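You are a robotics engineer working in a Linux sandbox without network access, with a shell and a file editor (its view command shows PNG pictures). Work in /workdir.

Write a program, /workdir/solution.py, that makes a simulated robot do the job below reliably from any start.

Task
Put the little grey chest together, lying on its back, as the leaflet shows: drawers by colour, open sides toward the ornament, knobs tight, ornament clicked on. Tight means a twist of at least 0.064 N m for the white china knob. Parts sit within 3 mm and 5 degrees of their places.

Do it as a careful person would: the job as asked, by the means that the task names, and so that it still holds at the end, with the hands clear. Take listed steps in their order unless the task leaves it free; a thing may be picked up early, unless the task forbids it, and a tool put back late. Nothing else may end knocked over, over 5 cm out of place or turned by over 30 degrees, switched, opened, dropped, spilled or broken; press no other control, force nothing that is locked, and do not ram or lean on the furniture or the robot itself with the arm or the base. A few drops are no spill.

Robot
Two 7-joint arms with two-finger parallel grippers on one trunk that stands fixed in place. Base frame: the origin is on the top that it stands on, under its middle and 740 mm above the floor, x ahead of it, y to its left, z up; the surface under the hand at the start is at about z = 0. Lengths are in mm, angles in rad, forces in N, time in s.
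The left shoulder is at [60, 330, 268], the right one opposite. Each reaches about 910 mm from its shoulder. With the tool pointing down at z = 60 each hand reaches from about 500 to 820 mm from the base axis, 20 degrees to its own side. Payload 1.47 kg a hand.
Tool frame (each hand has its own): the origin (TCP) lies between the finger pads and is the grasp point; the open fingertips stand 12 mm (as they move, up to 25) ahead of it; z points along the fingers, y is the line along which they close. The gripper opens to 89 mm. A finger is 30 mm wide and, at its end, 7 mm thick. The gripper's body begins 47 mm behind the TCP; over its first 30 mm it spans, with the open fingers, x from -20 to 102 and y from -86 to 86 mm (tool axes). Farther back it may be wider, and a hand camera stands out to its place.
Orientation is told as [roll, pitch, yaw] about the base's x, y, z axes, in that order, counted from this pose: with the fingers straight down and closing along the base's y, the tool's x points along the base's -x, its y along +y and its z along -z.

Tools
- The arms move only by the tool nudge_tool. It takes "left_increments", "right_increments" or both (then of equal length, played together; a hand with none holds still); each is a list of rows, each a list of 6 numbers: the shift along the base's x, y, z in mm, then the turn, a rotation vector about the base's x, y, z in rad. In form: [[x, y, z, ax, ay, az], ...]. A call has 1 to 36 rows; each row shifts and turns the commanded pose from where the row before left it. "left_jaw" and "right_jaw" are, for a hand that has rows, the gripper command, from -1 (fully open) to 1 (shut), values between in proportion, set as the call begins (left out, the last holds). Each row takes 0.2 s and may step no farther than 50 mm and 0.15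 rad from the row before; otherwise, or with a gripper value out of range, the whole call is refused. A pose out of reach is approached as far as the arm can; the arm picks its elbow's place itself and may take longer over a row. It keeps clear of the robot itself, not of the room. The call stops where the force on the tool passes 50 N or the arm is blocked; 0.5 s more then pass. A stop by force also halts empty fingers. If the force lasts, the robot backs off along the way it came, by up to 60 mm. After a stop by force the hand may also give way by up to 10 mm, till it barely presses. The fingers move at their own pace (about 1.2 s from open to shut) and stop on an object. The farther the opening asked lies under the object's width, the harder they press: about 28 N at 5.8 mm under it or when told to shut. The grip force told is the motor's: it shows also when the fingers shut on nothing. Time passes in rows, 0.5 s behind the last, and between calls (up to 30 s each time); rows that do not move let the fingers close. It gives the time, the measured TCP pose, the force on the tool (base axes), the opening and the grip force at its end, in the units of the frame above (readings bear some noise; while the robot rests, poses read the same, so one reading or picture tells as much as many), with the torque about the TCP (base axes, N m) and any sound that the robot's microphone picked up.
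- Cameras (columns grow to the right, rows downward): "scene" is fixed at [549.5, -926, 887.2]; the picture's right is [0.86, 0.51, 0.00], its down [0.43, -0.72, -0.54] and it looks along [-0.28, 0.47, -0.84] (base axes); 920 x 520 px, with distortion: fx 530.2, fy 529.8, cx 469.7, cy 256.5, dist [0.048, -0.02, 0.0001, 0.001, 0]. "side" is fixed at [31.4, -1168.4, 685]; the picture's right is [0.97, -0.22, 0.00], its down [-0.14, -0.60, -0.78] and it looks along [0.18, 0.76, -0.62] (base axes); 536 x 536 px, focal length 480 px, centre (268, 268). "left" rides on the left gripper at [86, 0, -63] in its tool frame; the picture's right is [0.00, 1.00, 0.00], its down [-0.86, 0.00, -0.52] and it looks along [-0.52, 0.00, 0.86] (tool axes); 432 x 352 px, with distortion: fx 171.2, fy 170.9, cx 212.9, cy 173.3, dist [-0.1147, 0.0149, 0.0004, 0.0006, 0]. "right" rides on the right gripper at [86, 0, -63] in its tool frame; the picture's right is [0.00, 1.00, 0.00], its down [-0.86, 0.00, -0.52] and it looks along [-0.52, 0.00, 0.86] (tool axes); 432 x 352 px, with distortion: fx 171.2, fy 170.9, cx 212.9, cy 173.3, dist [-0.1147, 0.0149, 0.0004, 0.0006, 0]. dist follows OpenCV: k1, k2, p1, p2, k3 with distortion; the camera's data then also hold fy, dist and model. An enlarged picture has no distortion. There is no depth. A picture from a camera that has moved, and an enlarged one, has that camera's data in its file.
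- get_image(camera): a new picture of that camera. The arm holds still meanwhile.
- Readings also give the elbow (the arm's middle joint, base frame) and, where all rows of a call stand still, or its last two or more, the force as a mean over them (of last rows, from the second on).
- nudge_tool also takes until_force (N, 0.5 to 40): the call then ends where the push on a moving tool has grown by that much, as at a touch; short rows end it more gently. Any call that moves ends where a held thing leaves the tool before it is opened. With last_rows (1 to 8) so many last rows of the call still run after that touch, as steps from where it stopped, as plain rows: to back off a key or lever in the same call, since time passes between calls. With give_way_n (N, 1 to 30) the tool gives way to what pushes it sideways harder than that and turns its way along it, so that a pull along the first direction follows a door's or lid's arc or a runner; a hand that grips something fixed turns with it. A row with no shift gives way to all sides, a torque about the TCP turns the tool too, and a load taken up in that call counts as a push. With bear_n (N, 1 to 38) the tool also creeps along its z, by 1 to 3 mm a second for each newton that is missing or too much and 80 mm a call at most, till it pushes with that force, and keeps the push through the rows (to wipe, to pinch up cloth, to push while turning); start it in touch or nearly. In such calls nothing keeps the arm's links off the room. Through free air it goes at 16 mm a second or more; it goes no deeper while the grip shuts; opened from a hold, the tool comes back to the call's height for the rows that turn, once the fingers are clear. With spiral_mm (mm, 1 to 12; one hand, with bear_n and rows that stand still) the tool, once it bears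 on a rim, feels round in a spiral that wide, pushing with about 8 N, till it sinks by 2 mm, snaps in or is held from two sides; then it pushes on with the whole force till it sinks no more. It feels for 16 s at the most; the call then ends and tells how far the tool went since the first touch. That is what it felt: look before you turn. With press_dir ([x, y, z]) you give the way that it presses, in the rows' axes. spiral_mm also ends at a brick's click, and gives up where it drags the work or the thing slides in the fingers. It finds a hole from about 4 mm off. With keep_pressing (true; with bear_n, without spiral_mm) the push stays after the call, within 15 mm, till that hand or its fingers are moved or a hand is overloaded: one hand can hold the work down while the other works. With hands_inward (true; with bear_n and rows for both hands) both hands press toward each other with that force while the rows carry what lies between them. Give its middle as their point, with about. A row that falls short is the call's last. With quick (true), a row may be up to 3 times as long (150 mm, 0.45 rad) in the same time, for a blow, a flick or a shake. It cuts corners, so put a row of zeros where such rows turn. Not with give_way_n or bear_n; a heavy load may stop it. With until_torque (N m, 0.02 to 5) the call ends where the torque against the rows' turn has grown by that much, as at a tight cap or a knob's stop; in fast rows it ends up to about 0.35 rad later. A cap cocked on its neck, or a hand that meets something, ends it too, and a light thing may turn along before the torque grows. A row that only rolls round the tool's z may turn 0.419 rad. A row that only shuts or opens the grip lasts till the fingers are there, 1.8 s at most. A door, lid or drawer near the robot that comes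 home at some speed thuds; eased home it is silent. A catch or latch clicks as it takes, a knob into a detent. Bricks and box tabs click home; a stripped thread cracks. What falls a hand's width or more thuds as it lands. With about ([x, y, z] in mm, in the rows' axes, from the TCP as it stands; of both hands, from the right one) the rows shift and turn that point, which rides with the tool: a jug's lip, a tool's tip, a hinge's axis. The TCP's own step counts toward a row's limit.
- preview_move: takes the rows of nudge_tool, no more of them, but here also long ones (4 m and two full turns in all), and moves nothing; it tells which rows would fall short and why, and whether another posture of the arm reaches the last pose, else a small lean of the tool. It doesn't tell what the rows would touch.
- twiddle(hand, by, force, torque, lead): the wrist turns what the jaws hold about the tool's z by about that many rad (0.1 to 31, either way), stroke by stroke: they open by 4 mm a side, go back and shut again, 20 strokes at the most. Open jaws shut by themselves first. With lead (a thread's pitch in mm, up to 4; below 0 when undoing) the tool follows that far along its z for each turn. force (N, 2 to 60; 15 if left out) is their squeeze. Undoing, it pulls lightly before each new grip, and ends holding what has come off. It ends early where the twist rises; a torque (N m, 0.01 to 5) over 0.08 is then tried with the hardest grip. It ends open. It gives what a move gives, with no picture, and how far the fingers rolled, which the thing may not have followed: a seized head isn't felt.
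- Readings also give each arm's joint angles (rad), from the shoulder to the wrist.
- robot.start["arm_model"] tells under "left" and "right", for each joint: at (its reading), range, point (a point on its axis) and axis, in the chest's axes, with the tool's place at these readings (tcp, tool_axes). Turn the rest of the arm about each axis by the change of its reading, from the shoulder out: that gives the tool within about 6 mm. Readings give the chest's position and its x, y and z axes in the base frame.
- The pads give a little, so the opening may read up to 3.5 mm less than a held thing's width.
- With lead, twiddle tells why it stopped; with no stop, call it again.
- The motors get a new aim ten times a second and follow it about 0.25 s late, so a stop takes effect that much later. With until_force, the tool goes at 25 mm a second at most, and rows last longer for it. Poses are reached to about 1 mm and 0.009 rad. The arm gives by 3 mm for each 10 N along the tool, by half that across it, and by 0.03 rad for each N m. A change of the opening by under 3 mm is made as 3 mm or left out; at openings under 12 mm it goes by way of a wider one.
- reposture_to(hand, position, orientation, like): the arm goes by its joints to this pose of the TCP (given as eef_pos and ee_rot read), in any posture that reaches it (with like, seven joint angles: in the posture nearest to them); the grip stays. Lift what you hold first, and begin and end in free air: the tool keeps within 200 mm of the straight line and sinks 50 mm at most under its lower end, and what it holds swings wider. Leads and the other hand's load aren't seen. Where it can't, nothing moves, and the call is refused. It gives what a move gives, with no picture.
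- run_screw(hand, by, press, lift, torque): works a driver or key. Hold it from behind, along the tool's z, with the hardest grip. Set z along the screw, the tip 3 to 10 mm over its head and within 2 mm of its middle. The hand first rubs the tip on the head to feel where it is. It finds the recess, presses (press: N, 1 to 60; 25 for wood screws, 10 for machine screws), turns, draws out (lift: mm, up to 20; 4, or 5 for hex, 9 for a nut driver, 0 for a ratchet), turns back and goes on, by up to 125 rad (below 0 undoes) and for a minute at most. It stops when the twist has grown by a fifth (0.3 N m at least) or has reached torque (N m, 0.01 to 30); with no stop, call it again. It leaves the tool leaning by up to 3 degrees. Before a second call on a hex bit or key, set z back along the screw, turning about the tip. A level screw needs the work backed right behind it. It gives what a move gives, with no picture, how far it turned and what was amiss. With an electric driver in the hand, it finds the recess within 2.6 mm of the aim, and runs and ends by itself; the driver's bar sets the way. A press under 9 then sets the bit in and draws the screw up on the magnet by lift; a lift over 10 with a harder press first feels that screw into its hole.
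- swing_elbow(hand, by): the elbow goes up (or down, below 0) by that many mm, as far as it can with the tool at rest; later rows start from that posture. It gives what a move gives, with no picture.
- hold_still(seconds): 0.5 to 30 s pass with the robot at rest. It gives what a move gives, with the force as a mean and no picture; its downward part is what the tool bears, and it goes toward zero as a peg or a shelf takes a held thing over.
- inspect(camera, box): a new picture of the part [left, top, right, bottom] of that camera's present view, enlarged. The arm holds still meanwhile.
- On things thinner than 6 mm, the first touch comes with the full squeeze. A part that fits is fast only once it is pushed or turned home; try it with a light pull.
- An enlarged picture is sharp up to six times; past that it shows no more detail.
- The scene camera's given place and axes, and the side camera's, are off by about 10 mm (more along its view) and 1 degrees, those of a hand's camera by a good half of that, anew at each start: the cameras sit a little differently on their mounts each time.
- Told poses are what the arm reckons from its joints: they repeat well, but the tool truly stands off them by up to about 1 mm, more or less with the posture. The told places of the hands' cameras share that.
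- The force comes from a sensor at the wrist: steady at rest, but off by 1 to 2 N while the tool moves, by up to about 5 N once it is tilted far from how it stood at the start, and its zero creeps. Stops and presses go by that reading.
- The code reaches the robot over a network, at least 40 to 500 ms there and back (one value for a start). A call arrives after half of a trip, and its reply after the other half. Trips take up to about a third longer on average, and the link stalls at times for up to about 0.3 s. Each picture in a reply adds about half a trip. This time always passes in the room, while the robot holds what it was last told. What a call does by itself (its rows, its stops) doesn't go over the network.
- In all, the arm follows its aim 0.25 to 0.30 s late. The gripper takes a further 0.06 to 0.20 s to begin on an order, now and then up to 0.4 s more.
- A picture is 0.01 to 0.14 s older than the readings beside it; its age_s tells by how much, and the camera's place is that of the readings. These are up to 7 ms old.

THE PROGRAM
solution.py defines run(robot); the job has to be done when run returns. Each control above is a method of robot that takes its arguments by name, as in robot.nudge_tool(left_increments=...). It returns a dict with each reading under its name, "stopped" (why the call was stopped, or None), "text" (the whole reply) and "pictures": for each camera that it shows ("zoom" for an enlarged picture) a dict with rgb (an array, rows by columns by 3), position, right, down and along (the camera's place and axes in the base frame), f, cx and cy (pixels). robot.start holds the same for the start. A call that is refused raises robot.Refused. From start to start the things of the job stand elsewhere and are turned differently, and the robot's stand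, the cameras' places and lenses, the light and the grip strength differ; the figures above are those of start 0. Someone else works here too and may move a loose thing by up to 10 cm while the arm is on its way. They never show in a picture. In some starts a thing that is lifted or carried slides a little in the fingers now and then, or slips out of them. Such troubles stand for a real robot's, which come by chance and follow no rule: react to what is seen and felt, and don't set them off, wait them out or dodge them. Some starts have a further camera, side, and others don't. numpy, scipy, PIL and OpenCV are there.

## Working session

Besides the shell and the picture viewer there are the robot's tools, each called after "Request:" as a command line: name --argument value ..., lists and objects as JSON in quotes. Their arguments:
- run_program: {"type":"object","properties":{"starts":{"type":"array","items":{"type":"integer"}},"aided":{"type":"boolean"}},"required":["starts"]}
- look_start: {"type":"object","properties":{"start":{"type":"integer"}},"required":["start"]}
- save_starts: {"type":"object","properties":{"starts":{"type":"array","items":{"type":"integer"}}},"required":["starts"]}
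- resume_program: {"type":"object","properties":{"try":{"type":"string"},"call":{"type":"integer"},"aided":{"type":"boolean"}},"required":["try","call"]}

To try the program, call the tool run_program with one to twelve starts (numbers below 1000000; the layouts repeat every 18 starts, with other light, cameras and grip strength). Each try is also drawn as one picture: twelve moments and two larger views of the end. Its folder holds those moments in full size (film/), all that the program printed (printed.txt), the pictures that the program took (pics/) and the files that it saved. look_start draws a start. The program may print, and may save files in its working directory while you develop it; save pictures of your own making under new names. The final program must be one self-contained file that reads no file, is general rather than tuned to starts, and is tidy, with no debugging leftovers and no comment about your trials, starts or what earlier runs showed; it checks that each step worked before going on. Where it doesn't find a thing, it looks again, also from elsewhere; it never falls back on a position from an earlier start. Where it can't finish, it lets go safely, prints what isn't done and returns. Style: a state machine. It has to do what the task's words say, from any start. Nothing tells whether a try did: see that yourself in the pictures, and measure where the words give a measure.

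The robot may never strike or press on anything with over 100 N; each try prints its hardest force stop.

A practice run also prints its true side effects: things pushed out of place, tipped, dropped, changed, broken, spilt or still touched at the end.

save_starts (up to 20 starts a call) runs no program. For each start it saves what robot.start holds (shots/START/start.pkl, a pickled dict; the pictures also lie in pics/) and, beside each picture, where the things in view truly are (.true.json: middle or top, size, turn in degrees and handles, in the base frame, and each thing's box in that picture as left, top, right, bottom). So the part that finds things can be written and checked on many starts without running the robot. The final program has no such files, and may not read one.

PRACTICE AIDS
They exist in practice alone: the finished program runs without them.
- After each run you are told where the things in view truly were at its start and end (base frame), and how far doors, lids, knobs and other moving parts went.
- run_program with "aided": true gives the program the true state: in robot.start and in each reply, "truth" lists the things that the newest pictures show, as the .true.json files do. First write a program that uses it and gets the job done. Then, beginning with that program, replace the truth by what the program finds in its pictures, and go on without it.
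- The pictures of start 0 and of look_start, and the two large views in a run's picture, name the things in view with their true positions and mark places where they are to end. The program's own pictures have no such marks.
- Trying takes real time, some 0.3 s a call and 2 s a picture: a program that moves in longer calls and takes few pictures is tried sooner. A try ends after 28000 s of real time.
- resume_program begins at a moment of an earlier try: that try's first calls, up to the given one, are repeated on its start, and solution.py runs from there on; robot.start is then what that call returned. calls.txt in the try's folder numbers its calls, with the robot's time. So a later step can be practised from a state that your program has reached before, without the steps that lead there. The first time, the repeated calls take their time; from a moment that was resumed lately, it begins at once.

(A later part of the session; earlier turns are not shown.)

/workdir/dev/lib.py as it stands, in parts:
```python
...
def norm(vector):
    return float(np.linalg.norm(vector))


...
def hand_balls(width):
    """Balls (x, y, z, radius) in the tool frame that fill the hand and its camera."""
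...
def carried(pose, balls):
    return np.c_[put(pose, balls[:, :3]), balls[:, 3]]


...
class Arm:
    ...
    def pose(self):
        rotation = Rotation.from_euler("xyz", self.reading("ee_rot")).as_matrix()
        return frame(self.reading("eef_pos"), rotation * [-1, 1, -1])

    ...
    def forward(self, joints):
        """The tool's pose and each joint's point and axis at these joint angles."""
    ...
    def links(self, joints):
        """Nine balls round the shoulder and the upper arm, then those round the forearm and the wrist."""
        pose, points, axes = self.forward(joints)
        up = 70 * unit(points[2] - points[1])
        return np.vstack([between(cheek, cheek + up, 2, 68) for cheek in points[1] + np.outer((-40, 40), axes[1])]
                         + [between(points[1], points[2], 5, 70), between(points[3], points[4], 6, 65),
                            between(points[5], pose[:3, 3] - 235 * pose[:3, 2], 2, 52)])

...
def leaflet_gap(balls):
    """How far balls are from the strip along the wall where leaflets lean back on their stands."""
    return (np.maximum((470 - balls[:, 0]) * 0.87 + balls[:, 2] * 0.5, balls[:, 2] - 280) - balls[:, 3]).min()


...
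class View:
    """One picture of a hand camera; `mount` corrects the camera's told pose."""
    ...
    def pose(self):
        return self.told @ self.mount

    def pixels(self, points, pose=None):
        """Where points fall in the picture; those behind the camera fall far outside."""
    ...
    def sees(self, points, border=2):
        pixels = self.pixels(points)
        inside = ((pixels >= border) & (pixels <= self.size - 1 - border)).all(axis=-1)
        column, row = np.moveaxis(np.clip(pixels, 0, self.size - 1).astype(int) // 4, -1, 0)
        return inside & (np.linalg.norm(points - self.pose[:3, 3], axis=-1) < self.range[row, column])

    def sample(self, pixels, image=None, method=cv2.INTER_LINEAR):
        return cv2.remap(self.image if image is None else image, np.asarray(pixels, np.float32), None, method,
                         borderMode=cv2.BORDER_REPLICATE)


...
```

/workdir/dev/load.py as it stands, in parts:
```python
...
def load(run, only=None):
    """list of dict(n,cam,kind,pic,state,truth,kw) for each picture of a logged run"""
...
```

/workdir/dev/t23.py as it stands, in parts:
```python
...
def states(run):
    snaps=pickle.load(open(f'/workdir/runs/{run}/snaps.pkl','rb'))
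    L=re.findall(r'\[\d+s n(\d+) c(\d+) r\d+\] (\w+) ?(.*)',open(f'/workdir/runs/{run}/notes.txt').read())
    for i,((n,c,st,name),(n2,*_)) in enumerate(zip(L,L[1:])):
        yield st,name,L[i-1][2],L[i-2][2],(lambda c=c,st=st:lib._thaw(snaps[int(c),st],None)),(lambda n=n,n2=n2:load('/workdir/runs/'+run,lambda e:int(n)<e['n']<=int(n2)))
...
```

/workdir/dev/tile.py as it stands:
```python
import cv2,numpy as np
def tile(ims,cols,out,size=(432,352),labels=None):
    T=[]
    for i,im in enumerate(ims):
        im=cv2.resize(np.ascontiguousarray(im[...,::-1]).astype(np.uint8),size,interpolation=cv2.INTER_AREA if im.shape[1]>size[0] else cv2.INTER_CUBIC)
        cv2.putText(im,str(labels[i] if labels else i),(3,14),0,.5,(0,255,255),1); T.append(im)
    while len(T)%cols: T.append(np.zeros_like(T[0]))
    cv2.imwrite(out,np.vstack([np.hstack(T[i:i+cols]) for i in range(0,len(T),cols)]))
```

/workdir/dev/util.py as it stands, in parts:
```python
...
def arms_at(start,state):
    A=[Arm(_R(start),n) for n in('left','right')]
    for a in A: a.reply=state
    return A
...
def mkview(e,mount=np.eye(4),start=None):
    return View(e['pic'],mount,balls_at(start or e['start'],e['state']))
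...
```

```bash
cd /workdir; ls dev; cat dev/build.py dev/drops.py dev/p_drop.py dev/util.py dev/st.py; cat dev/devhead.py 2>/dev/null
```

```text
base.py
bound.pkl
build.py
calls.py
col.py
drops.py
dump.py
ed.py
good_022.py
kin.py
leaf.py
lib.py
load.py
m6.npy
meas.py
mont.py
p1.py
p2.py
p_drop.py
p_up.py
probe.py
slips.py
src_bak1
st.py
t10.py
t11.py
t12.py
t13.py
t14.py
t15.py
t16.py
t17.py
t18.py
t19.py
t2.py
t20.py
t21.py
t22.py
t23.py
t24.py
t25.py
t26.py
t27.py
t28.py
t3.py
t30.py
t31.py
t32.py
t33.py
t4.py
t5.py
t6.py
t7.py
t8.py
t9.py
tile.py
tr.py
truth0.pkl
util.py
wrap.py
"""build.py dev|lib|final [extra.py ...] [RUN:call:STATE]"""
import sys,glob,pickle,base64
parts=sorted(glob.glob('/workdir/src/*.py'))
mode=sys.argv[1] if len(sys.argv)>1 else 'dev'
txt=''.join(open(p).read() for p in parts)
wrap=open('/workdir/dev/wrap.py').read()
open('/workdir/dev/lib.py','w').write(txt+wrap+'\ndef note(*a):\n    if NOTES: print(*a)\nNOTES=False\n')
for extra in sys.argv[2:]:
    if ':' in extra:
        run,call,state=extra.split(':'); data=pickle.load(open(f'/workdir/runs/{run}/snaps.pkl','rb'))[int(call),state]
        txt+=f'\nRESUME=({call},{state!r},{base64.b64encode(data).decode()!r})\n'
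    else: txt+='\n'+open(extra).read()
if mode=='dev': txt+=wrap
elif mode!='lib': txt=''.join(l for l in txt.splitlines(True) if not l.rstrip().endswith('#DEV'))
compile(txt,'solution.py','exec')
if mode!='lib': open('/workdir/solution.py','w').write(txt)
print(len(txt.splitlines()),'lines')
from t23 import *
import ast
def drops(runs,word):
    for run in runs:
        txt=open(f'/workdir/runs/{run}/notes.txt').read()
        for st,name,p1,p2,J,es in states(run):
            if st=='FIND_PART' and re.search(word,name):
                m=re.search(r'DROP '+re.escape(name)+r' (\d+)\n.*\n(?:.*\n)*?   LANDED '+re.escape(name)+r' (\{.*\}|None) (.*)',txt)
                if m: yield run,name,int(m[1]),ast.literal_eval(m[2]),m[3],J,es
RUNS=[f'023_start{k}' for k in (0,3,5,7,9,12,13,16)]
def vs(J,es):
    return [mkview(e,[a for a in J['arms'] if a.name==e['cam']][0].mount) for e in es]
if __name__=='__main__':
    for word in ('divider','drawer$','knob','orna'):
        print(word)
        for run in RUNS:
            print(' ',run[9:],' | '.join(f"h{h} z{t['centre'][2]:.0f} t{t.get('tilt',0)} d{np.hypot(*np.array(d.strip('[]').split(),float)[:2]):.0f}" if t else f'h{h} -' for r,n,h,t,d,J,es in drops([run],word)))
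    ims=[]
    for r,n,h,t,d,J,es in drops(RUNS,'divider'):
        z=[e for e in es() if e['kind']=='zoom']
        if z: ims.append(z[min(1,len(z)-1)]['pic']['rgb'])
    tile(ims,6,'../v/a.png',(320,260))
import random
class DropJob(Job):
    def rise(self, arm):
        if arm.load and getattr(self,'dropping',False):
            self.dropping=False
            h=random.uniform(30,150)
            n=int(h//14)
            try:
                arm.rows([[0,0,14,0,0,0]]*n)
                part,arm.load=arm.load,None
                side=(np.random.normal(0,4,2) if h>110 else np.zeros(2))
                arm.rows([[*side,14,0,0,0]]*3,arm.width+8)
                arm.rows([[0]*6]*8)
            except Lost: pass
            note('   DROP',self.part.name,round(h))
            self.dropped=True
        Job.rise(self,arm)
def _run(robot):
    job=DropJob(robot); seed=int(abs(job.arms[0].pose[0,3]*1000+job.arms[1].pose[1,3]*77))%100000; random.seed(seed); np.random.seed(seed)
    snapshot(job,State.SURVEY); job.survey()
    for part in job.bench.parts:
        job.part=part; job.dropping=True; job.dropped=False; job.tries=0
        snapshot(job,State.PICK)
        try:
            if part.pose is None: continue
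            job.pick()
        except (Setback,robot.Refused) as e: note('!!!',e)
        if not job.dropped:
            job.arm.set_opening(89) if job.arm.width<80 and job.arm.load else 0
            job.arm.load=None; continue
        last,part.pose=part.pose,None
        snapshot(job,State.FIND_PART)
        try:
            mid=put(last,part.kind.shape.middle)
            next(job.sweep(last))
            word={'white':'knob','wood':'divider','gold':'zzz'}.get(part.colour,part.colour)
            known=[put(p.pose,p.kind.shape.middle) for p in job.bench.parts if p.pose is not None]+getattr(job,'gone',[])
            T=[t for t in LOG.truth if word in t['name'] and (word!='divider' or ('long' in t['name'])==('long' in part.name)) and all(norm(np.array(t['centre'])-k)>12 for k in known)]
            t=min(T,key=lambda t:norm(np.array(t['centre'])-mid),default=None)
            at=np.array(t['centre']) if t else mid
            job.gone=getattr(job,'gone',[])+[at]
            note('   LANDED',part.name,t,(at-mid).round())
            arm=min(job.arms,key=lambda arm:abs(norm(arm.base-at)-350))
            r=norm(part.kind.shape.high-part.kind.shape.low)/2+12
            for view in job.look_round(arm,at,(0,1.5,3.0,-1.5)):
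                job.look_closely(arm,at+np.array(list(itertools.product((-r,r),(-r,r),(0,)))))
        except (Setback,robot.Refused) as e: note('!!!',e)
    snapshot(job,State.FINISH)
from load import *
import lib
from lib import *
from tile import tile
import pickle,time
class _R:
    def __init__(s,st): s.start=st
def arms_at(start,state):
    A=[Arm(_R(start),n) for n in('left','right')]
    for a in A: a.reply=state
    return A
def balls_at(start,state): return np.vstack([a.body() for a in arms_at(start,state)])
def mkview(e,mount=np.eye(4),start=None):
    return View(e['pic'],mount,balls_at(start or e['start'],e['state']))
def draw(v,items,k=2,others=(),crop=None):
    im=cv2.resize(np.clip(v.image,0,255).astype(np.uint8),None,fx=k,fy=k,interpolation=cv2.INTER_CUBIC)
    allu=[]
    for shape,pose in items:
        E=Edges(v,v.pose,shape,pose,[o for o in others if o[1] is not pose],pose)
        if not len(E.pixels): continue
        o,c=E.nearest(.8); ok=(c>.25)&(abs(o)<2.5*np.hypot(.35,.12*E.scale)); allu.append(E.pixels)
        for u,g in zip(E.pixels,ok): cv2.circle(im,tuple(int(x) for x in ((u+.5)*k-.5)*16),20,(0,255,0) if g else (255,0,0),-1,cv2.LINE_AA,4)
    if crop and allu:
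        u=np.vstack(allu)*k; c=(u.min(0)+u.max(0))/2; h=max((u.max(0)-u.min(0)).max()/2+15,60)
        im=cv2.getRectSubPix(im,(int(h*2.45),int(h*2)),tuple(c))
    return im
def pstr(T): return f'{T[:3,3].round(2)} rot {Rotation.from_matrix(T[:3,:3]).as_euler("xyz").round(4)}'
def mstr(M): return f'{M[:3,3].round(2)} {(turn_of(M[:3,:3])*1e3).round(1)}'
import sys,re,glob,collections
for f in sorted(glob.glob(f'/workdir/runs/{sys.argv[1]}*/notes.txt')):
    part='';tries=collections.Counter(); out=[]
    for l in open(f):
        m=re.match(r'\[(\d+)s.*\] (\w+) (.*)',l)
        if m:
            part=m[3]; st=m[2]
            if st=='INSERT': tries[part]+=1
        elif len(sys.argv)>2 and re.search(sys.argv[2],l) and (len(sys.argv)<4 or re.search(sys.argv[3],part)): out.append('   '+part.replace("drawer's ",'')[:14].ljust(14)+re.sub(r'\s+',' ',l)[:170].replace('0.','.'))
    print(f.split('/')[-2],' '.join(str(v) for v in tries.values())); print('\n'.join(out)) if out else 0
```

```bash
cd /workdir; cat dev/wrap.py dev/t23.py dev/load.py; ls runs/023_start3 | head -20; cat runs/023_start3/printed.txt | tail -5 | cut -c1-600; grep -n "leaflet" -o -m1 runs/023_start3/*.txt
```

```text
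# ---- dev only: call log ----
import json as _json, time as _time, traceback as _tb, pickle as _pk, io as _io, base64 as _b64, zlib as _zl
np.set_printoptions(suppress=True, linewidth=250, precision=3, legacy='1.25') if np.__version__ >= '2' else np.set_printoptions(suppress=True, linewidth=250, precision=3)
class _Logged:
    def __init__(s, robot):
        s._r = robot; s.start = robot.start; s.Refused = robot.Refused; s._f = open('log.jsonl', 'w'); s._n = 0; s._ok = 0; s.clock = robot.start['clock']
        s._t0 = _time.time(); s.truth = robot.start.get('truth'); s._put('start', {}, robot.start, 0); s._notes = open('notes.txt', 'w'); s._snaps = {}
    def _put(s, name, kw, r, dt):
        d = {k: v for k, v in r.items() if k not in ('pictures',)}
        d['pictures'] = {c: {k: v for k, v in p.items() if k != 'rgb'} for c, p in (r.get('pictures') or {}).items()}
        if r.get('truth'): s.truth = r['truth']
        s.clock = r.get('clock', s.clock)
        s._f.write(_json.dumps(dict(n=s._n, name=name, kw=kw, reply=d, dt=round(dt, 2), t=round(_time.time() - s._t0, 1)), default=lambda o: o.tolist() if hasattr(o, 'tolist') else str(o)) + '\n'); s._f.flush()
    def __getattr__(s, name):
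        def call(**kw):
            t = _time.time(); s._n += 1
            try: r = getattr(s._r, name)(**kw)
            except s.Refused as e:
                s._put(name, kw, {'refused': str(e)}, _time.time() - t); raise
            s._ok += 1; s._put(name, kw, r, _time.time() - t); return r
        return call
def note(*a): print(*a, file=LOG._notes, flush=True)
def _consts(): return {k: v for k, v in globals().items() if isinstance(v, (Kind, Shape))}
def _freeze(job):
    names = {id(v): k for k, v in _consts().items()}
    class P(_pk.Pickler):
        def persistent_id(s, o):
            if id(o) in names: return names[id(o)]
            if o is job.robot: return 'robot'
            if isinstance(o, (View, BaseException)) or (isinstance(o, dict) and 'rgb' in o): return 'none'
            if isinstance(o, type) and globals().get(o.__name__) is o: return 'class ' + o.__name__
    f = _io.BytesIO(); P(f).dump(job.__dict__); return _zl.compress(f.getvalue())
def _thaw(data, robot):
    class U(_pk.Unpickler):
        def persistent_load(s, k): return robot if k == 'robot' else None if k == 'none' else globals()[k.split()[-1]]
    return U(_io.BytesIO(_zl.decompress(data))).load()
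def snapshot(job, state):
    note(f"[{LOG.clock:.0f}s n{LOG._n} c{LOG._ok} r{_time.time() - LOG._t0:.0f}] {state.name}", job.part.name if job.part else "")
    LOG._snaps[LOG._ok, state.name] = _freeze(job)
    _pk.dump(LOG._snaps, open('snaps.pkl', 'wb'))
_run = globals().get('_run', run)
def run(robot):
    global LOG
    LOG = _Logged(robot)
    try:
        if 'RESUME' in globals():
            LOG._ok = RESUME[0]; job = Job(LOG); job.__dict__.update(_thaw(_b64.b64decode(RESUME[2]), LOG))
            for arm in job.arms: arm.reply = robot.start if 'left_eef_pos' in robot.start else arm.reply
            globals().get('probe', lambda job, state: job.run(state))(job, State[RESUME[1]])
        else: _run(LOG)
    except Exception: print(_tb.format_exc()); note(_tb.format_exc())
    print('real time', round(_time.time() - LOG._t0), 'calls', LOG._n)
from util import *
import re
np.set_printoptions(suppress=True,linewidth=200,precision=2)
def states(run):
    snaps=pickle.load(open(f'/workdir/runs/{run}/snaps.pkl','rb'))
    L=re.findall(r'\[\d+s n(\d+) c(\d+) r\d+\] (\w+) ?(.*)',open(f'/workdir/runs/{run}/notes.txt').read())
    for i,((n,c,st,name),(n2,*_)) in enumerate(zip(L,L[1:])):
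        yield st,name,L[i-1][2],L[i-2][2],(lambda c=c,st=st:lib._thaw(snaps[int(c),st],None)),(lambda n=n,n2=n2:load('/workdir/runs/'+run,lambda e:int(n)<e['n']<=int(n2)))
def orn(a,b,h): return Shape(boxes=[((-a,-b,0),(a,b,h))],lines=prism([(0,0),(a,0),(a,h),(0,h)],b))
if __name__=='__main__':
  G=[]
  for run in ['020_start48','020_start37','020_start39']:
    k=0
    for st,name,p1,p2,J,es in states(run):
        if name=='ornament' and st=='AIM' and p1=='CARRY' and p2=='PICK' and k<3:
            k+=1; J=J(); es=es(); arm=J['arm']; e=[e for e in es if e['kind']=='zoom'][0]
            T=toolpose(e['state'],arm.name); G.append((run[-2:],[mkview(e,arm.mount)],T,arm.held))
  pickle.dump(G,open('/tmp/G.pkl','wb'))
  for dims in ((49.75,10.7,11),(50,11,11),(50,11,12),(50,10.8,12),(50,11,13)):
    S=orn(*dims); print(dims)
    for r,V,T,held in G:
        hinge=T@frame(Z*(fingertips_ahead(22)-6))
        f=fit(V,S,T@held,np.array([2.1,2.1,.05,.001,.001,.004]),hinge=hinge); v=V[0]
        E=Edges(v,v.pose,S,f.pose,(),f.pose); o,c=E.nearest(1.5); p,t=outline(v,v.pose,S,f.pose,()); near=np.sign((inverse(f.pose)@v.pose)[0,3])
        def m(mask,ax): 
            mask=mask&(c>.3); return np.median((o/E.by_pose[:,ax]*np.sign(p[:,ax]))[mask]) if mask.sum()>1 else np.nan
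        ends=abs(t[:,1])>.9; side=(abs(t[:,0])>.9)&(p[:,2]>5)
        g=fit(V,S,f.pose,np.array([3,.5,3,.001,.002,.004]),hinge=hinge)
        with np.errstate(all='ignore'): print('  ',r,np.array([m(ends&(p[:,0]*near>0)&(p[:,2]<1),0),m(ends&(p[:,0]*near>0)&(p[:,2]>1),0),m(ends&(p[:,0]*near<0),0),(m(side&(p[:,0]*near>0)&(p[:,1]>0),1)+m(side&(p[:,0]*near>0)&(p[:,1]<0),1))/2,(m(side&(p[:,0]*near<0)&(p[:,1]>0),1)+m(side&(p[:,0]*near<0)&(p[:,1]<0),1))/2]),round(f.support,2),difference(inverse(T)@f.pose,held)[:3],difference(inverse(T)@g.pose,held)[:3],round(g.support,2))
import sys,json,glob,re,os; sys.path.insert(0,'/workdir/dev')
import numpy as np, cv2
from scipy.spatial.transform import Rotation
def load(run, only=None):
    """list of dict(n,cam,kind,pic,state,truth,kw) for each picture of a logged run"""
    files=sorted([f for f in glob.glob(run+'/pics/*.png') if not os.path.basename(f).startswith('000_')],key=lambda f:int(os.path.basename(f).split('_')[0]))
    out=[];state=None;i=0
    for l in open(run+'/log.jsonl'):
        d=json.loads(l);r=d['reply']
        if d['name']=='start': start=r; state=r; continue
        if 'left_eef_pos' in r: state=r
        for c,p in (r.get('pictures') or {}).items():
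            if i>=len(files): break
            f=files[i];i+=1
            e=dict(n=d['n'],cam=d['kw']['camera'],kind=c,state=state,truth=r.get('truth'),kw=d['kw'],file=f,start=start,pic=dict(p))
            if only is None or only(e): e['pic']['rgb']=cv2.imread(f)[...,::-1].copy(); out.append(e)
    return out
def toolpose(state,h):
    T=np.eye(4);T[:3,:3]=Rotation.from_euler('xyz',state[h+'_ee_rot']).as_matrix()*[-1,1,-1];T[:3,3]=state[h+'_eef_pos'];return T
SURVEYS=sorted(glob.glob('/workdir/runs/01[45]_start*'),key=lambda s:int(s.split('start')[1]))
def alltruth(es):
    T={}
    for e in es:
        for t in e['truth'] or []: T[(t['name'],round(t['centre'][0]/9),round(t['centre'][1]/9))]=t
    return list(T.values())
calls.txt
film
film.png
log.jsonl
notes.txt
pics
printed.txt
snaps.pkl
solution.py
real time 728 calls 578
```

```bash
cd /workdir; cat > dev/t34.py <<'E'
from util import *
import json,sys
np.set_printoptions(suppress=True,linewidth=200,precision=1)
run=sys.argv[1]
start=None; prev=None
for l in open(f'/workdir/runs/{run}/log.jsonl'):
    d=json.loads(l); r=d['reply']
    if d['name']=='start':
        start=r; print([t for t in r.get('truth',[]) if 'leaf' in t['name']]); prev=r; continue
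    for t in r.get('truth') or []:
        if 'leaf' in t['name']:
            k=(t['name'],tuple(np.round(t['centre'],0)))
            if k not in globals().setdefault('S',set()): S.add(k); print(d['n'],t)
    if 'left_eef_pos' not in r or d['name'] not in('nudge_tool','reposture_to'): continue
    for a,b in zip(arms_at(start,prev),arms_at(start,r)):
        if abs(a.joints-b.joints).max()<.01: continue
        g=[(leaflet_gap(carried(a.forward(j)[0],hand_balls(89))),leaflet_gap(a.links(j))) for j in np.linspace(a.joints,b.joints,12)]
        g=np.min(g,axis=0)
        if g.min()<5: print(d['n'],d['name'],a.name,g,a.pose[:3,3],b.pose[:3,3])
    prev=r
E
cd dev; python t34.py 023_start3 | cut -c1-250 | head -60; ls ../runs/023_start3/film; cat leaf.py | head -30
```

```text
[]
00_0s.png
01_38s.png
02_65s.png
03_102s.png
04_174s.png
05_249s.png
06_313s.png
07_435s.png
08_599s.png
09_780s.png
10_869s.png
11_998s.png
import pickle,json,numpy as np,cv2,sys
sys.path.insert(0,'dev')
from meas import *
tiles=[]
for s in range(18):
    st=pickle.load(open(f'shots/{s}/start.pkl','rb'))
    T={}
    for c in ('scene','side','left','right'):
        j=json.load(open(f'shots/{s}/pics/000_{c}.true.json'))
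        for t in (j['things'] if isinstance(j,dict) else j): T[(t['name'],tuple(t['centre']))]=t
    ch=[t for t in T.values() if 'chest' in t['name']][0]
    for c in ('scene',):
        v=View(st['pictures'][c])
        # plane leaning
        ys=np.arange(ch['centre'][1]+220,ch['centre'][1]-220,-1.0); hs=np.arange(260,-20,-1.0)
        Y,H=np.meshgrid(ys,hs)
        X=np.stack([500+H.ravel()*np.sin(.5),Y.ravel(),H.ravel()*np.cos(.5)],1)
        u=v.proj(X,np.zeros(6)).reshape(Y.shape+(2,)).astype(np.float32)
        im=cv2.remap(v.rgb[...,::-1].copy(),u[...,0],u[...,1],cv2.INTER_CUBIC)
        cv2.putText(im,str(s),(5,20),0,.7,(0,0,255),2)
        tiles.append(im)
cv2.imwrite('v/leafs.png',np.vstack([np.hstack(tiles[i:i+4]+[np.zeros_like(tiles[0])]*(4-len(tiles[i:i+4]))) for i in range(0,18,4)]))
```

```bash
cd /workdir; python -c "
import cv2,numpy as np,glob
F=sorted(glob.glob('runs/023_start3/film/*.png'))
ims=[cv2.imread(f) for f in F]; print(ims[0].shape)
ims=[cv2.resize(i,(640,int(640*i.shape[0]/i.shape[1]))) for i in ims]
cv2.imwrite('v/a.png',np.vstack([np.hstack([ims[0],ims[4]]),np.hstack([ims[8],ims[11]])]))
"; ls shots/3/pics; python -c "
import json
for c in ('scene','side','left','right'):
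    try: j=json.load(open(f'/workdir/shots/3/pics/000_{c}.true.json'))
    except Exception as e: print(e); continue
    print(c,[(t['name'],t['centre']) for t in (j['things'] if isinstance(j,dict) else j) if 'knob' not in t['name']])
"
```

```text
(400, 640, 3)
000_left.json
000_left.png
000_left.true.json
000_right.json
000_right.png
000_right.true.json
000_scene.json
000_scene.png
000_scene.true.json
000_side.json
000_side.png
000_side.true.json
scene [('little grey chest', [278.0, 201.0, 39.0]), ('long divider', [427.0, -65.0, 41.0]), ('short divider', [347.0, -63.0, 41.0]), ('short divider', [387.0, -64.0, 41.0]), ('small pink drawer', [391.0, 397.0, 40.0]), ('small yellow drawer', [219.0, 372.0, 40.0]), ('small green drawer', [314.0, 534.0, 40.0]), ('small teal drawer', [442.0, 522.0, 40.0]), ('small blue drawer', [141.0, 477.0, 40.0]), ('small purple drawer', [307.0, 430.0, 40.0])]
side [('little grey chest', [278.0, 201.0, 39.0]), ('long divider', [427.0, -65.0, 41.0]), ('short divider', [347.0, -63.0, 41.0]), ('short divider', [387.0, -64.0, 41.0]), ('small pink drawer', [391.0, 397.0, 40.0]), ('small yellow drawer', [219.0, 372.0, 40.0]), ('small green drawer', [314.0, 534.0, 40.0]), ('small teal drawer', [442.0, 522.0, 40.0]), ('small blue drawer', [141.0, 477.0, 40.0]), ('small purple drawer', [307.0, 430.0, 40.0])]
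left [('little grey chest', [278.0, 201.0, 39.0]), ('long divider', [427.0, -65.0, 41.0]), ('short divider', [347.0, -63.0, 41.0]), ('short divider', [387.0, -64.0, 41.0]), ('small pink drawer', [391.0, 397.0, 40.0]), ('small yellow drawer', [219.0, 372.0, 40.0]), ('small green drawer', [314.0, 534.0, 40.0]), ('small teal drawer', [442.0, 522.0, 40.0]), ('small blue drawer', [141.0, 477.0, 40.0]), ('small purple drawer', [307.0, 430.0, 40.0])]
right [('little grey chest', [278.0, 201.0, 39.0]), ('long divider', [427.0, -65.0, 41.0]), ('short divider', [347.0, -63.0, 41.0]), ('short divider', [387.0, -64.0, 41.0]), ('small pink drawer', [391.0, 397.0, 40.0]), ('small yellow drawer', [219.0, 372.0, 40.0]), ('small green drawer', [314.0, 534.0, 40.0]), ('small teal drawer', [442.0, 522.0, 40.0]), ('small blue drawer', [141.0, 477.0, 40.0]), ('small purple drawer', [307.0, 430.0, 40.0])]
```

View /workdir/v/a.png

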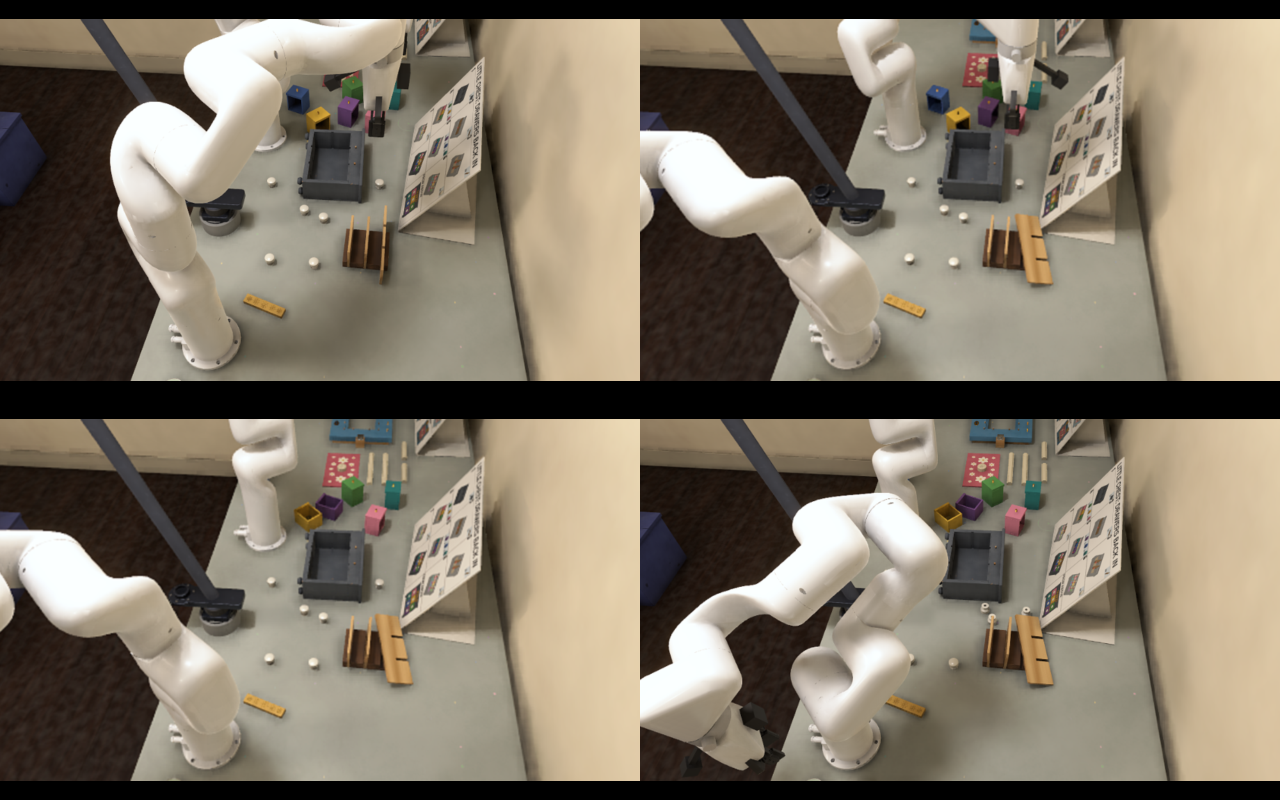

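```bash
cd /workdir; python -c "
import cv2,numpy as np,glob
F=sorted(glob.glob('runs/023_start3/film/*.png'))
ims=[cv2.imread(f,0).astype(np.float32) for f in F]
for name,(x0,y0,x1,y1) in dict(main=(425,110,475,180),other=(418,22,470,54),stand=(440,190,480,248),ref=(330,20,390,45)).items():
    out=[]
    for im in ims[1:]:
        W=np.eye(2,3,dtype=np.float32)
        try:
            cc,W=cv2.findTransformECC(ims[0][y0:y1,x0:x1],im[y0:y1,x0:x1],W,cv2.MOTION_TRANSLATION); out.append(f'{W[0,2]:.1f},{W[1,2]:.1f}({cc:.2f})')
        except Exception as e: out.append('-')
    print(name,*out)
"; tail -5 runs/023_start3/notes.txt | cut -c1-200;  tail -3 runs/023_start3/calls.txt | cut -c1-200; grep -c . runs/023_start3/notes.txt; grep "DROP\|LANDED\|!!!" runs/023_start3/notes.txt | cut -c1-220
```

```text
main 0.0,-0.1(0.83) 0.1,-0.1(0.83) 0.1,-0.2(0.77) 0.1,-0.2(0.65) 0.1,-0.1(0.82) 0.1,-0.1(0.82) 0.1,-0.1(0.82) 0.1,-0.1(0.83) 0.1,-0.2(0.83) 0.1,-0.1(0.89) 0.1,-0.1(0.82)
other 0.3,-0.3(0.92) 0.2,-0.2(0.95) 0.3,-0.3(0.95) 0.1,-0.1(0.98) 0.2,-0.3(0.96) 0.2,-0.2(0.96) 0.2,-0.3(0.97) 0.2,-0.2(0.95) 0.2,-0.2(0.97) 0.3,-0.3(0.95) 0.1,-0.1(0.98)
stand -0.2,0.8(0.96) -0.2,0.9(0.96) -0.1,0.8(0.96) -0.0,0.9(0.96) 0.6,0.4(0.91) 0.0,0.6(0.95) 0.0,0.6(0.95) 0.0,0.6(0.95) 0.0,0.6(0.96) -0.0,0.6(0.95) -0.0,0.3(0.95)
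ref 4.2,0.8(0.53) 6.2,3.0(0.55) 7.9,2.3(0.59) - 5.3,2.4(0.57) 16.6,-19.1(0.93) - 7.2,2.8(0.55) 2.1,1.2(0.50) 4.2,2.2(0.57) -1.3,16.4(0.35)
   grip 22.0 [-0.65 -0.19 -0.57] [0.3 0.3 2. ]
   DROP ornament 80
[972s n563 c563 r711] FIND_PART ornament
   LANDED ornament None [0. 0. 0.]
[997s n578 c578 r728] FINISH ornament
576 997.1 s reposture_to
577 997.2 s get_image
578 997.5 s inspect
149
   DROP long divider 90
   LANDED long divider {'name': 'long divider', 'centre': [452.0, -62.0, 23.0], 'size': [191.0, 6.0, 66.0], 'yaw': -79.0, 'tilt': 112, 'foot_top_z': [0.0, 47.0]} [ 25.   4. -18.]
   DROP right short divider 38
   LANDED right short divider {'name': 'short divider', 'centre': [389.0, -65.0, 41.0], 'size': [111.0, 6.0, 66.0], 'yaw': -91.0, 'tilt': 4, 'foot_top_z': [8.0, 74.0]} [ 2. -0.  0.]
   DROP left short divider 149
   LANDED left short divider {'name': 'short divider', 'centre': [347.0, -65.0, 41.0], 'size': [111.0, 6.0, 66.0], 'yaw': -92.0, 'tilt': 0, 'foot_top_z': [8.0, 74.0]} [-0. -1.  0.]
   DROP green drawer 149
   LANDED green drawer {'name': 'small green drawer', 'centre': [313.0, 533.0, 40.0], 'size': [57.0, 49.0, 79.0], 'yaw': -50.0, 'tilt': 0, 'foot_top_z': [0.0, 79.0]} [-1.  0.  5.]
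   DROP yellow drawer 80
   LANDED yellow drawer {'name': 'small yellow drawer', 'centre': [182.0, 412.0, 24.0], 'size': [57.0, 49.0, 79.0], 'yaw': -139.0, 'tilt': 90, 'foot_top_z': [0.0, 49.0]} [-38.  40. -11.]
   DROP pink drawer 57
   LANDED pink drawer {'name': 'small pink drawer', 'centre': [391.0, 396.0, 40.0], 'size': [57.0, 49.0, 79.0], 'yaw': -108.0, 'tilt': 0, 'foot_top_z': [0.0, 79.0]} [-0. -0.  5.]
   DROP purple drawer 143
   LANDED purple drawer {'name': 'small purple drawer', 'centre': [239.0, 465.0, 24.0], 'size': [57.0, 49.0, 79.0], 'yaw': -112.0, 'tilt': 90, 'foot_top_z': [0.0, 49.0]} [-67.  36. -11.]
   DROP blue drawer 146
   LANDED blue drawer {'name': 'small blue drawer', 'centre': [-11.0, 603.0, 28.0], 'size': [57.0, 49.0, 79.0], 'yaw': -131.0, 'tilt': 90, 'foot_top_z': [0.0, 57.0]} [-149.  122.   -7.]
   DROP teal drawer 63
   LANDED teal drawer {'name': 'small teal drawer', 'centre': [441.0, 522.0, 40.0], 'size': [57.0, 49.0, 79.0], 'yaw': 87.0, 'tilt': 0, 'foot_top_z': [0.0, 79.0]} [-2. -1.  5.]
   DROP green drawer's knob 43
   LANDED green drawer's knob {'name': 'white china knob', 'centre': [261.0, -119.0, 13.0], 'size': [24.0, 24.0, 25.0], 'yaw': 13.0, 'tilt': 0, 'foot_top_z': [0.0, 25.0]} [ 1. -1.  0.]
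   DROP yellow drawer's knob 147
   LANDED yellow drawer's knob {'name': 'white china knob', 'centre': [433.0, 57.0, 13.0], 'size': [24.0, 24.0, 25.0], 'yaw': 108.0, 'tilt': 180, 'foot_top_z': [0.0, 25.0]} [ 21. -97.   0.]
   DROP pink drawer's knob 111
   LANDED pink drawer's knob {'name': 'white china knob', 'centre': [324.0, 61.0, 13.0], 'size': [24.0, 24.0, 25.0], 'yaw': -141.0, 'tilt': 180, 'foot_top_z': [0.0, 25.0]} [55. 38.  0.]
   DROP purple drawer's knob 131
   LANDED purple drawer's knob {'name': 'white china knob', 'centre': [345.0, 26.0, 13.0], 'size': [24.0, 24.0, 25.0], 'yaw': -115.0, 'tilt': 180, 'foot_top_z': [0.0, 25.0]} [130. -20.   0.]
   DROP blue drawer's knob 74
   LANDED blue drawer's knob {'name': 'white china knob', 'centre': [152.0, -116.0, 13.0], 'size': [24.0, 24.0, 25.0], 'yaw': 28.0, 'tilt': 0, 'foot_top_z': [0.0, 25.0]} [1. 0. 0.]
   DROP teal drawer's knob 63
   LANDED teal drawer's knob {'name': 'white china knob', 'centre': [41.0, 165.0, 12.0], 'size': [24.0, 24.0, 25.0], 'yaw': 76.0, 'tilt': 90, 'foot_top_z': [0.0, 24.0]} [-71.  29.  -0.]
   DROP ornament 80
   LANDED ornament None [0. 0. 0.]
```

View /workdir/runs/023_start3/film.png

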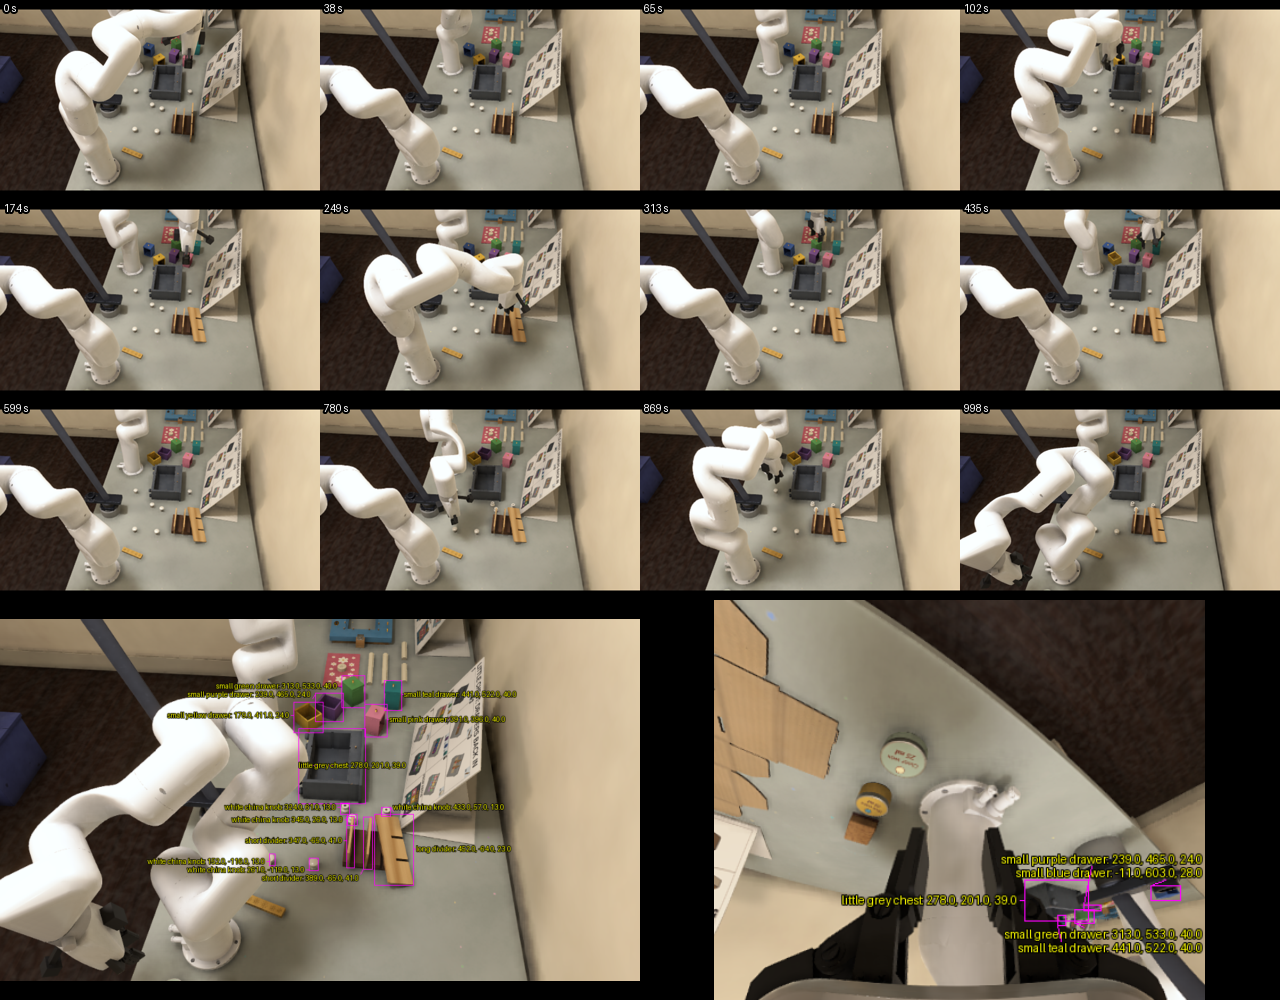

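```bash
cd /workdir/dev; cat > t35.py <<'E'
from drops import *
run='023_start3'
ims=[]
for st,name,p1,p2,J,es in states(run):
    if st=='SURVEY':
        E=es(); ims+=[E[k]['pic']['rgb'] for k in (0,1,5,6)]
    if st=='FIND_PART' and name=='blue drawer':
        E=es(); ims+=[e['pic']['rgb'] for e in E if e['kind']!='zoom'][:4]
tile(ims,4,'../v/a.png',(432,352))
E
python t35.py
```

```text
(no output)
```

View /workdir/v/a.png

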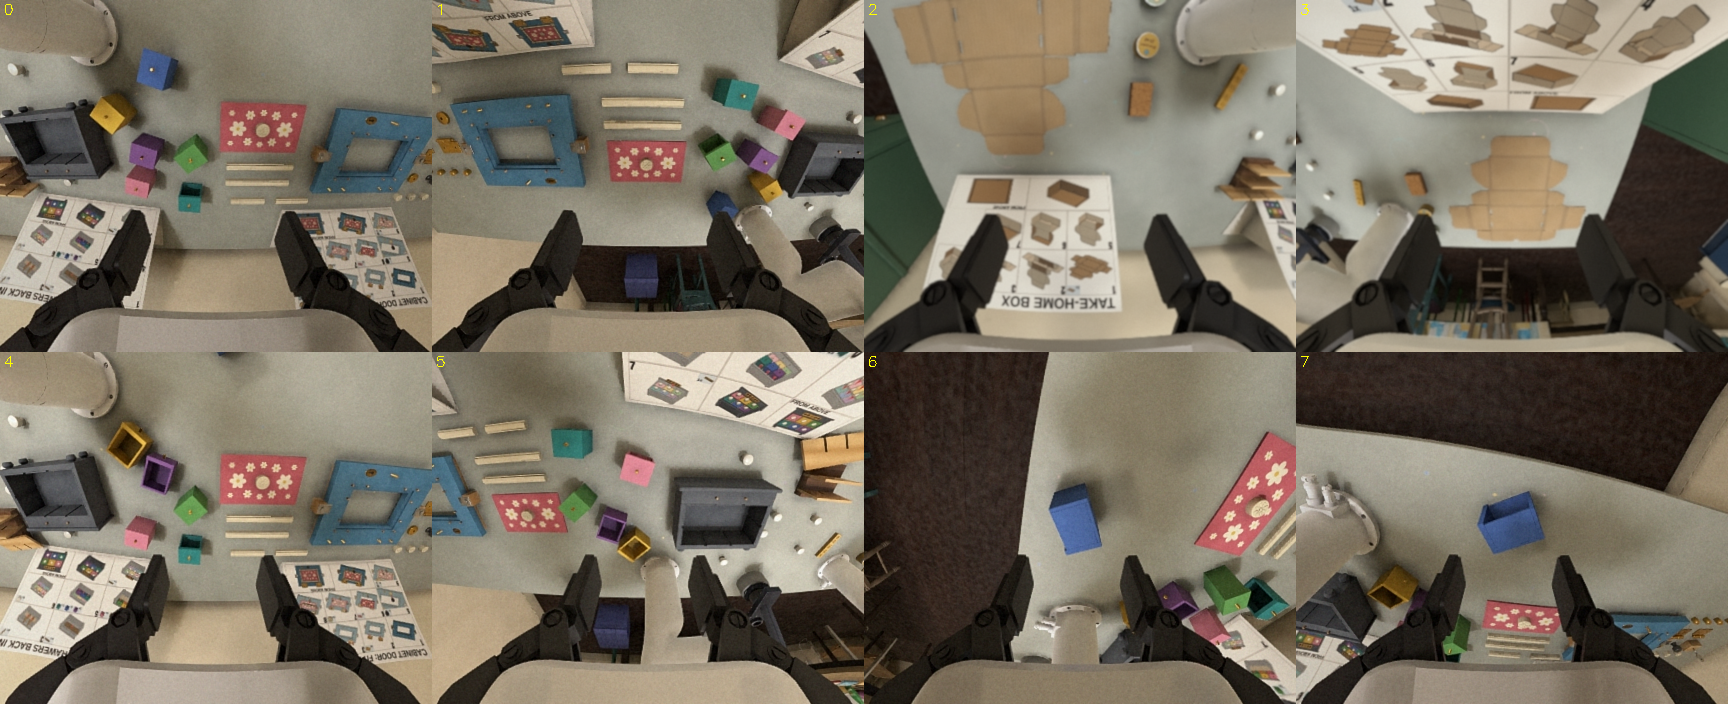

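```bash
cd /workdir/dev; cat > t35.py <<'E'
from drops import *
run='023_start3'
st=pickle.load(open('/workdir/shots/3/start.pkl','rb'))
def ortho(v,z=0):
    xs,ys=np.arange(700,-100,-2.5),np.arange(-300,-1200,-2.5)
    P=np.stack(np.meshgrid(xs,ys,[z],indexing='ij'),-1)[:,:,0]
    im=np.clip(v.sample(v.pixels(P)),0,255).astype(np.uint8)*v.sees(P)[...,None]
    im=np.ascontiguousarray(im)
    for x in (400,470): cv2.line(im,(0,int((700-x)/2.5)),(999,int((700-x)/2.5)),(255,0,0),1)
    return im
ims=[]
nob=np.array([[0,0,-999,1.]])
for c in ('right','side'):
    if c in st['pictures']: ims.append(ortho(View(st['pictures'][c],np.eye(4),nob)))
E=load('/workdir/runs/'+run,lambda e:e['cam']=='right' and e['kind']!='zoom')
sel=[e for e in E if mkview(e).sees(np.array([[400,-700,0.]]),20)[0]]
print([e['n'] for e in sel])
for e in sel[:3]+sel[-3:]: ims.append(ortho(mkview(e)))
tile(ims,4,'../v/a.png',(360,320))
E
python t35.py
```

```text
[22, 24, 26, 30, 49, 59, 83, 86, 99, 112, 114, 117, 142, 144, 147, 351, 355, 479, 512, 569, 571]
```

View /workdir/v/a.png

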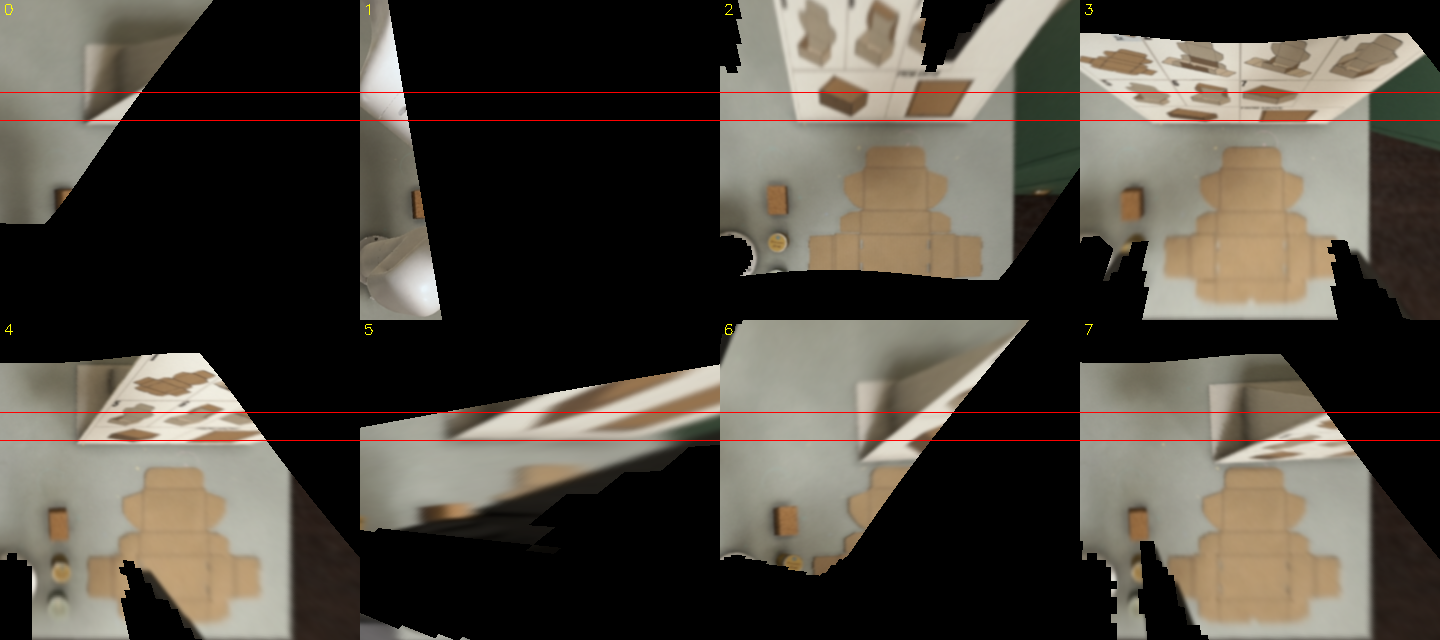

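```bash
cd /workdir/dev; cat > t34.py <<'E'
from util import *
import json,sys
np.set_printoptions(suppress=True,linewidth=200,precision=2)
run=sys.argv[1]
def lg(b): return (np.maximum(np.maximum((395 - b[:, 0]) * 0.87 + b[:, 2] * 0.5, b[:, 2] - 280),b[:,1]+495) - b[:, 3])
for l in open(f'/workdir/runs/{run}/log.jsonl'):
    d=json.loads(l); r=d['reply']
    if d['name']=='start': start=r; prev=r; continue
    if 'left_eef_pos' not in r or d['name'] not in('nudge_tool','reposture_to'): continue
    for a,b in zip(arms_at(start,prev),arms_at(start,r)):
        if abs(a.joints-b.joints).max()<.01 or a.name=='left': continue
        g=[(lg(carried(a.forward(j)[0],hand_balls(89))).min(),lg(a.links(j)).min()) for j in np.linspace(a.joints,b.joints,12)]
        g=np.min(g,axis=0)
        if g.min()<40 or 545<d['n']<570: print(d['n'],d['name'],g.round(),b.pose[:3,3].round(),b.joints,r['right_elbow'],r['stopped'])
    prev=r
E
python t34.py 023_start3 | cut -c1-250 | tail -40
```

```text
156 reposture_to [  3. 114.] [ 377. -658.  253.] [-0.74 -0.06 -0.07  2.04  0.01  1.16  0.71] [83.0, -356.1, 564.0] None
506 reposture_to [ 24. 188.] [ 486. -528.  286.] [-0.44 -0.03  0.    1.9   0.    1.27  0.19] [100.1, -349.0, 562.0] None
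507 reposture_to [ 24. 174.] [ 459. -116.  263.] [ 0.36 -0.08  0.13  2.03  0.02  1.19  0.27] [85.1, -314.0, 564.0] None
522 reposture_to [ 23. 174.] [ 487. -527.  287.] [-0.32 -0.03 -0.11  1.91  0.    1.26  0.19] [98.8, -349.1, 563.1] None
523 reposture_to [ 23. 188.] [ 159. -806.  308.] [-0.78  0.03 -0.6   1.78  0.02  1.34  0.08] [76.3, -387.0, 560.0] None
535 reposture_to [ -8. 151.] [ 494. -485.  248.] [-0.36 -0.04  0.01  2.03  0.01  1.15 -1.5 ] [98.1, -344.0, 563.0] None
536 reposture_to [ -8. 136.] [408. -72. 207.] [ 0.58 -0.1   0.05  2.21  0.01  1.03 -2.25] [79.2, -314.0, 564.8] None
546 reposture_to [  0. 129.] [ 502. -503.  248.] [ 0.34  0.01 -0.72  1.98  0.01  1.16  0.71] [111.0, -349.3, 561.0] None
547 reposture_to [ -5. 150.] [ 174. -806.  288.] [-1.06  0.04 -0.29  1.82  0.01  1.28  0.35] [76.9, -391.0, 558.8] None
548 reposture_to [286. 323.] [-273. -702.  330.] [-2.19  0.07 -0.12  1.67  0.01  1.41 -0.  ] [13.0, -386.1, 556.9] None
567 reposture_to [167. 289.] [ 343. -591.  352.] [-0.71 -0.32 -0.04  2.01  0.01  1.45 -1.17] [27.0, -304.9, 563.0] None
568 reposture_to [120. 249.] [ 250. -129.  330.] [ 0.81 -0.69  0.01  2.35  0.    1.49 -2.33] [-41.9, -435.8, 527.1] None
```

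```bash
cd /workdir/dev; cat > t35.py <<'E'
from drops import *
xs,ys=np.arange(660,200,-3.),np.arange(1150,-1150,-3.)
P=np.stack(np.meshgrid(xs,ys,[0],indexing='ij'),-1)[:,:,0]
ims=[]
for run in SURVEYS:
    E=load(run,lambda e:e['kind']!='zoom' and e['n']<36)
    best=np.zeros(P.shape[:2]); out=np.zeros(P.shape,np.uint8)
    for e in E:
        v=mkview(e); eye=v.pose[:3,3]
        if eye[2]<350: continue
        w=v.sees(P)/np.linalg.norm(P-eye,axis=2)*(2 if eye[0]<300 else 1)
        im=np.clip(v.sample(v.pixels(P)),0,255).astype(np.uint8)
        out[w>best]=im[w>best]; best=np.maximum(best,w)
    for x in (380,470): cv2.line(out,(0,int((660-x)/3)),(999,int((660-x)/3)),(255,0,0),1)
    ims.append(out)
print([int(s.split('start')[1])%18 for s in SURVEYS])
tile(ims,2,'../v/a.png',(766,154))
E
python t35.py
```

```text
[0, 1, 2, 3, 4, 5, 6, 7, 8, 9, 10, 11, 12, 13, 14, 15, 16, 17]
```

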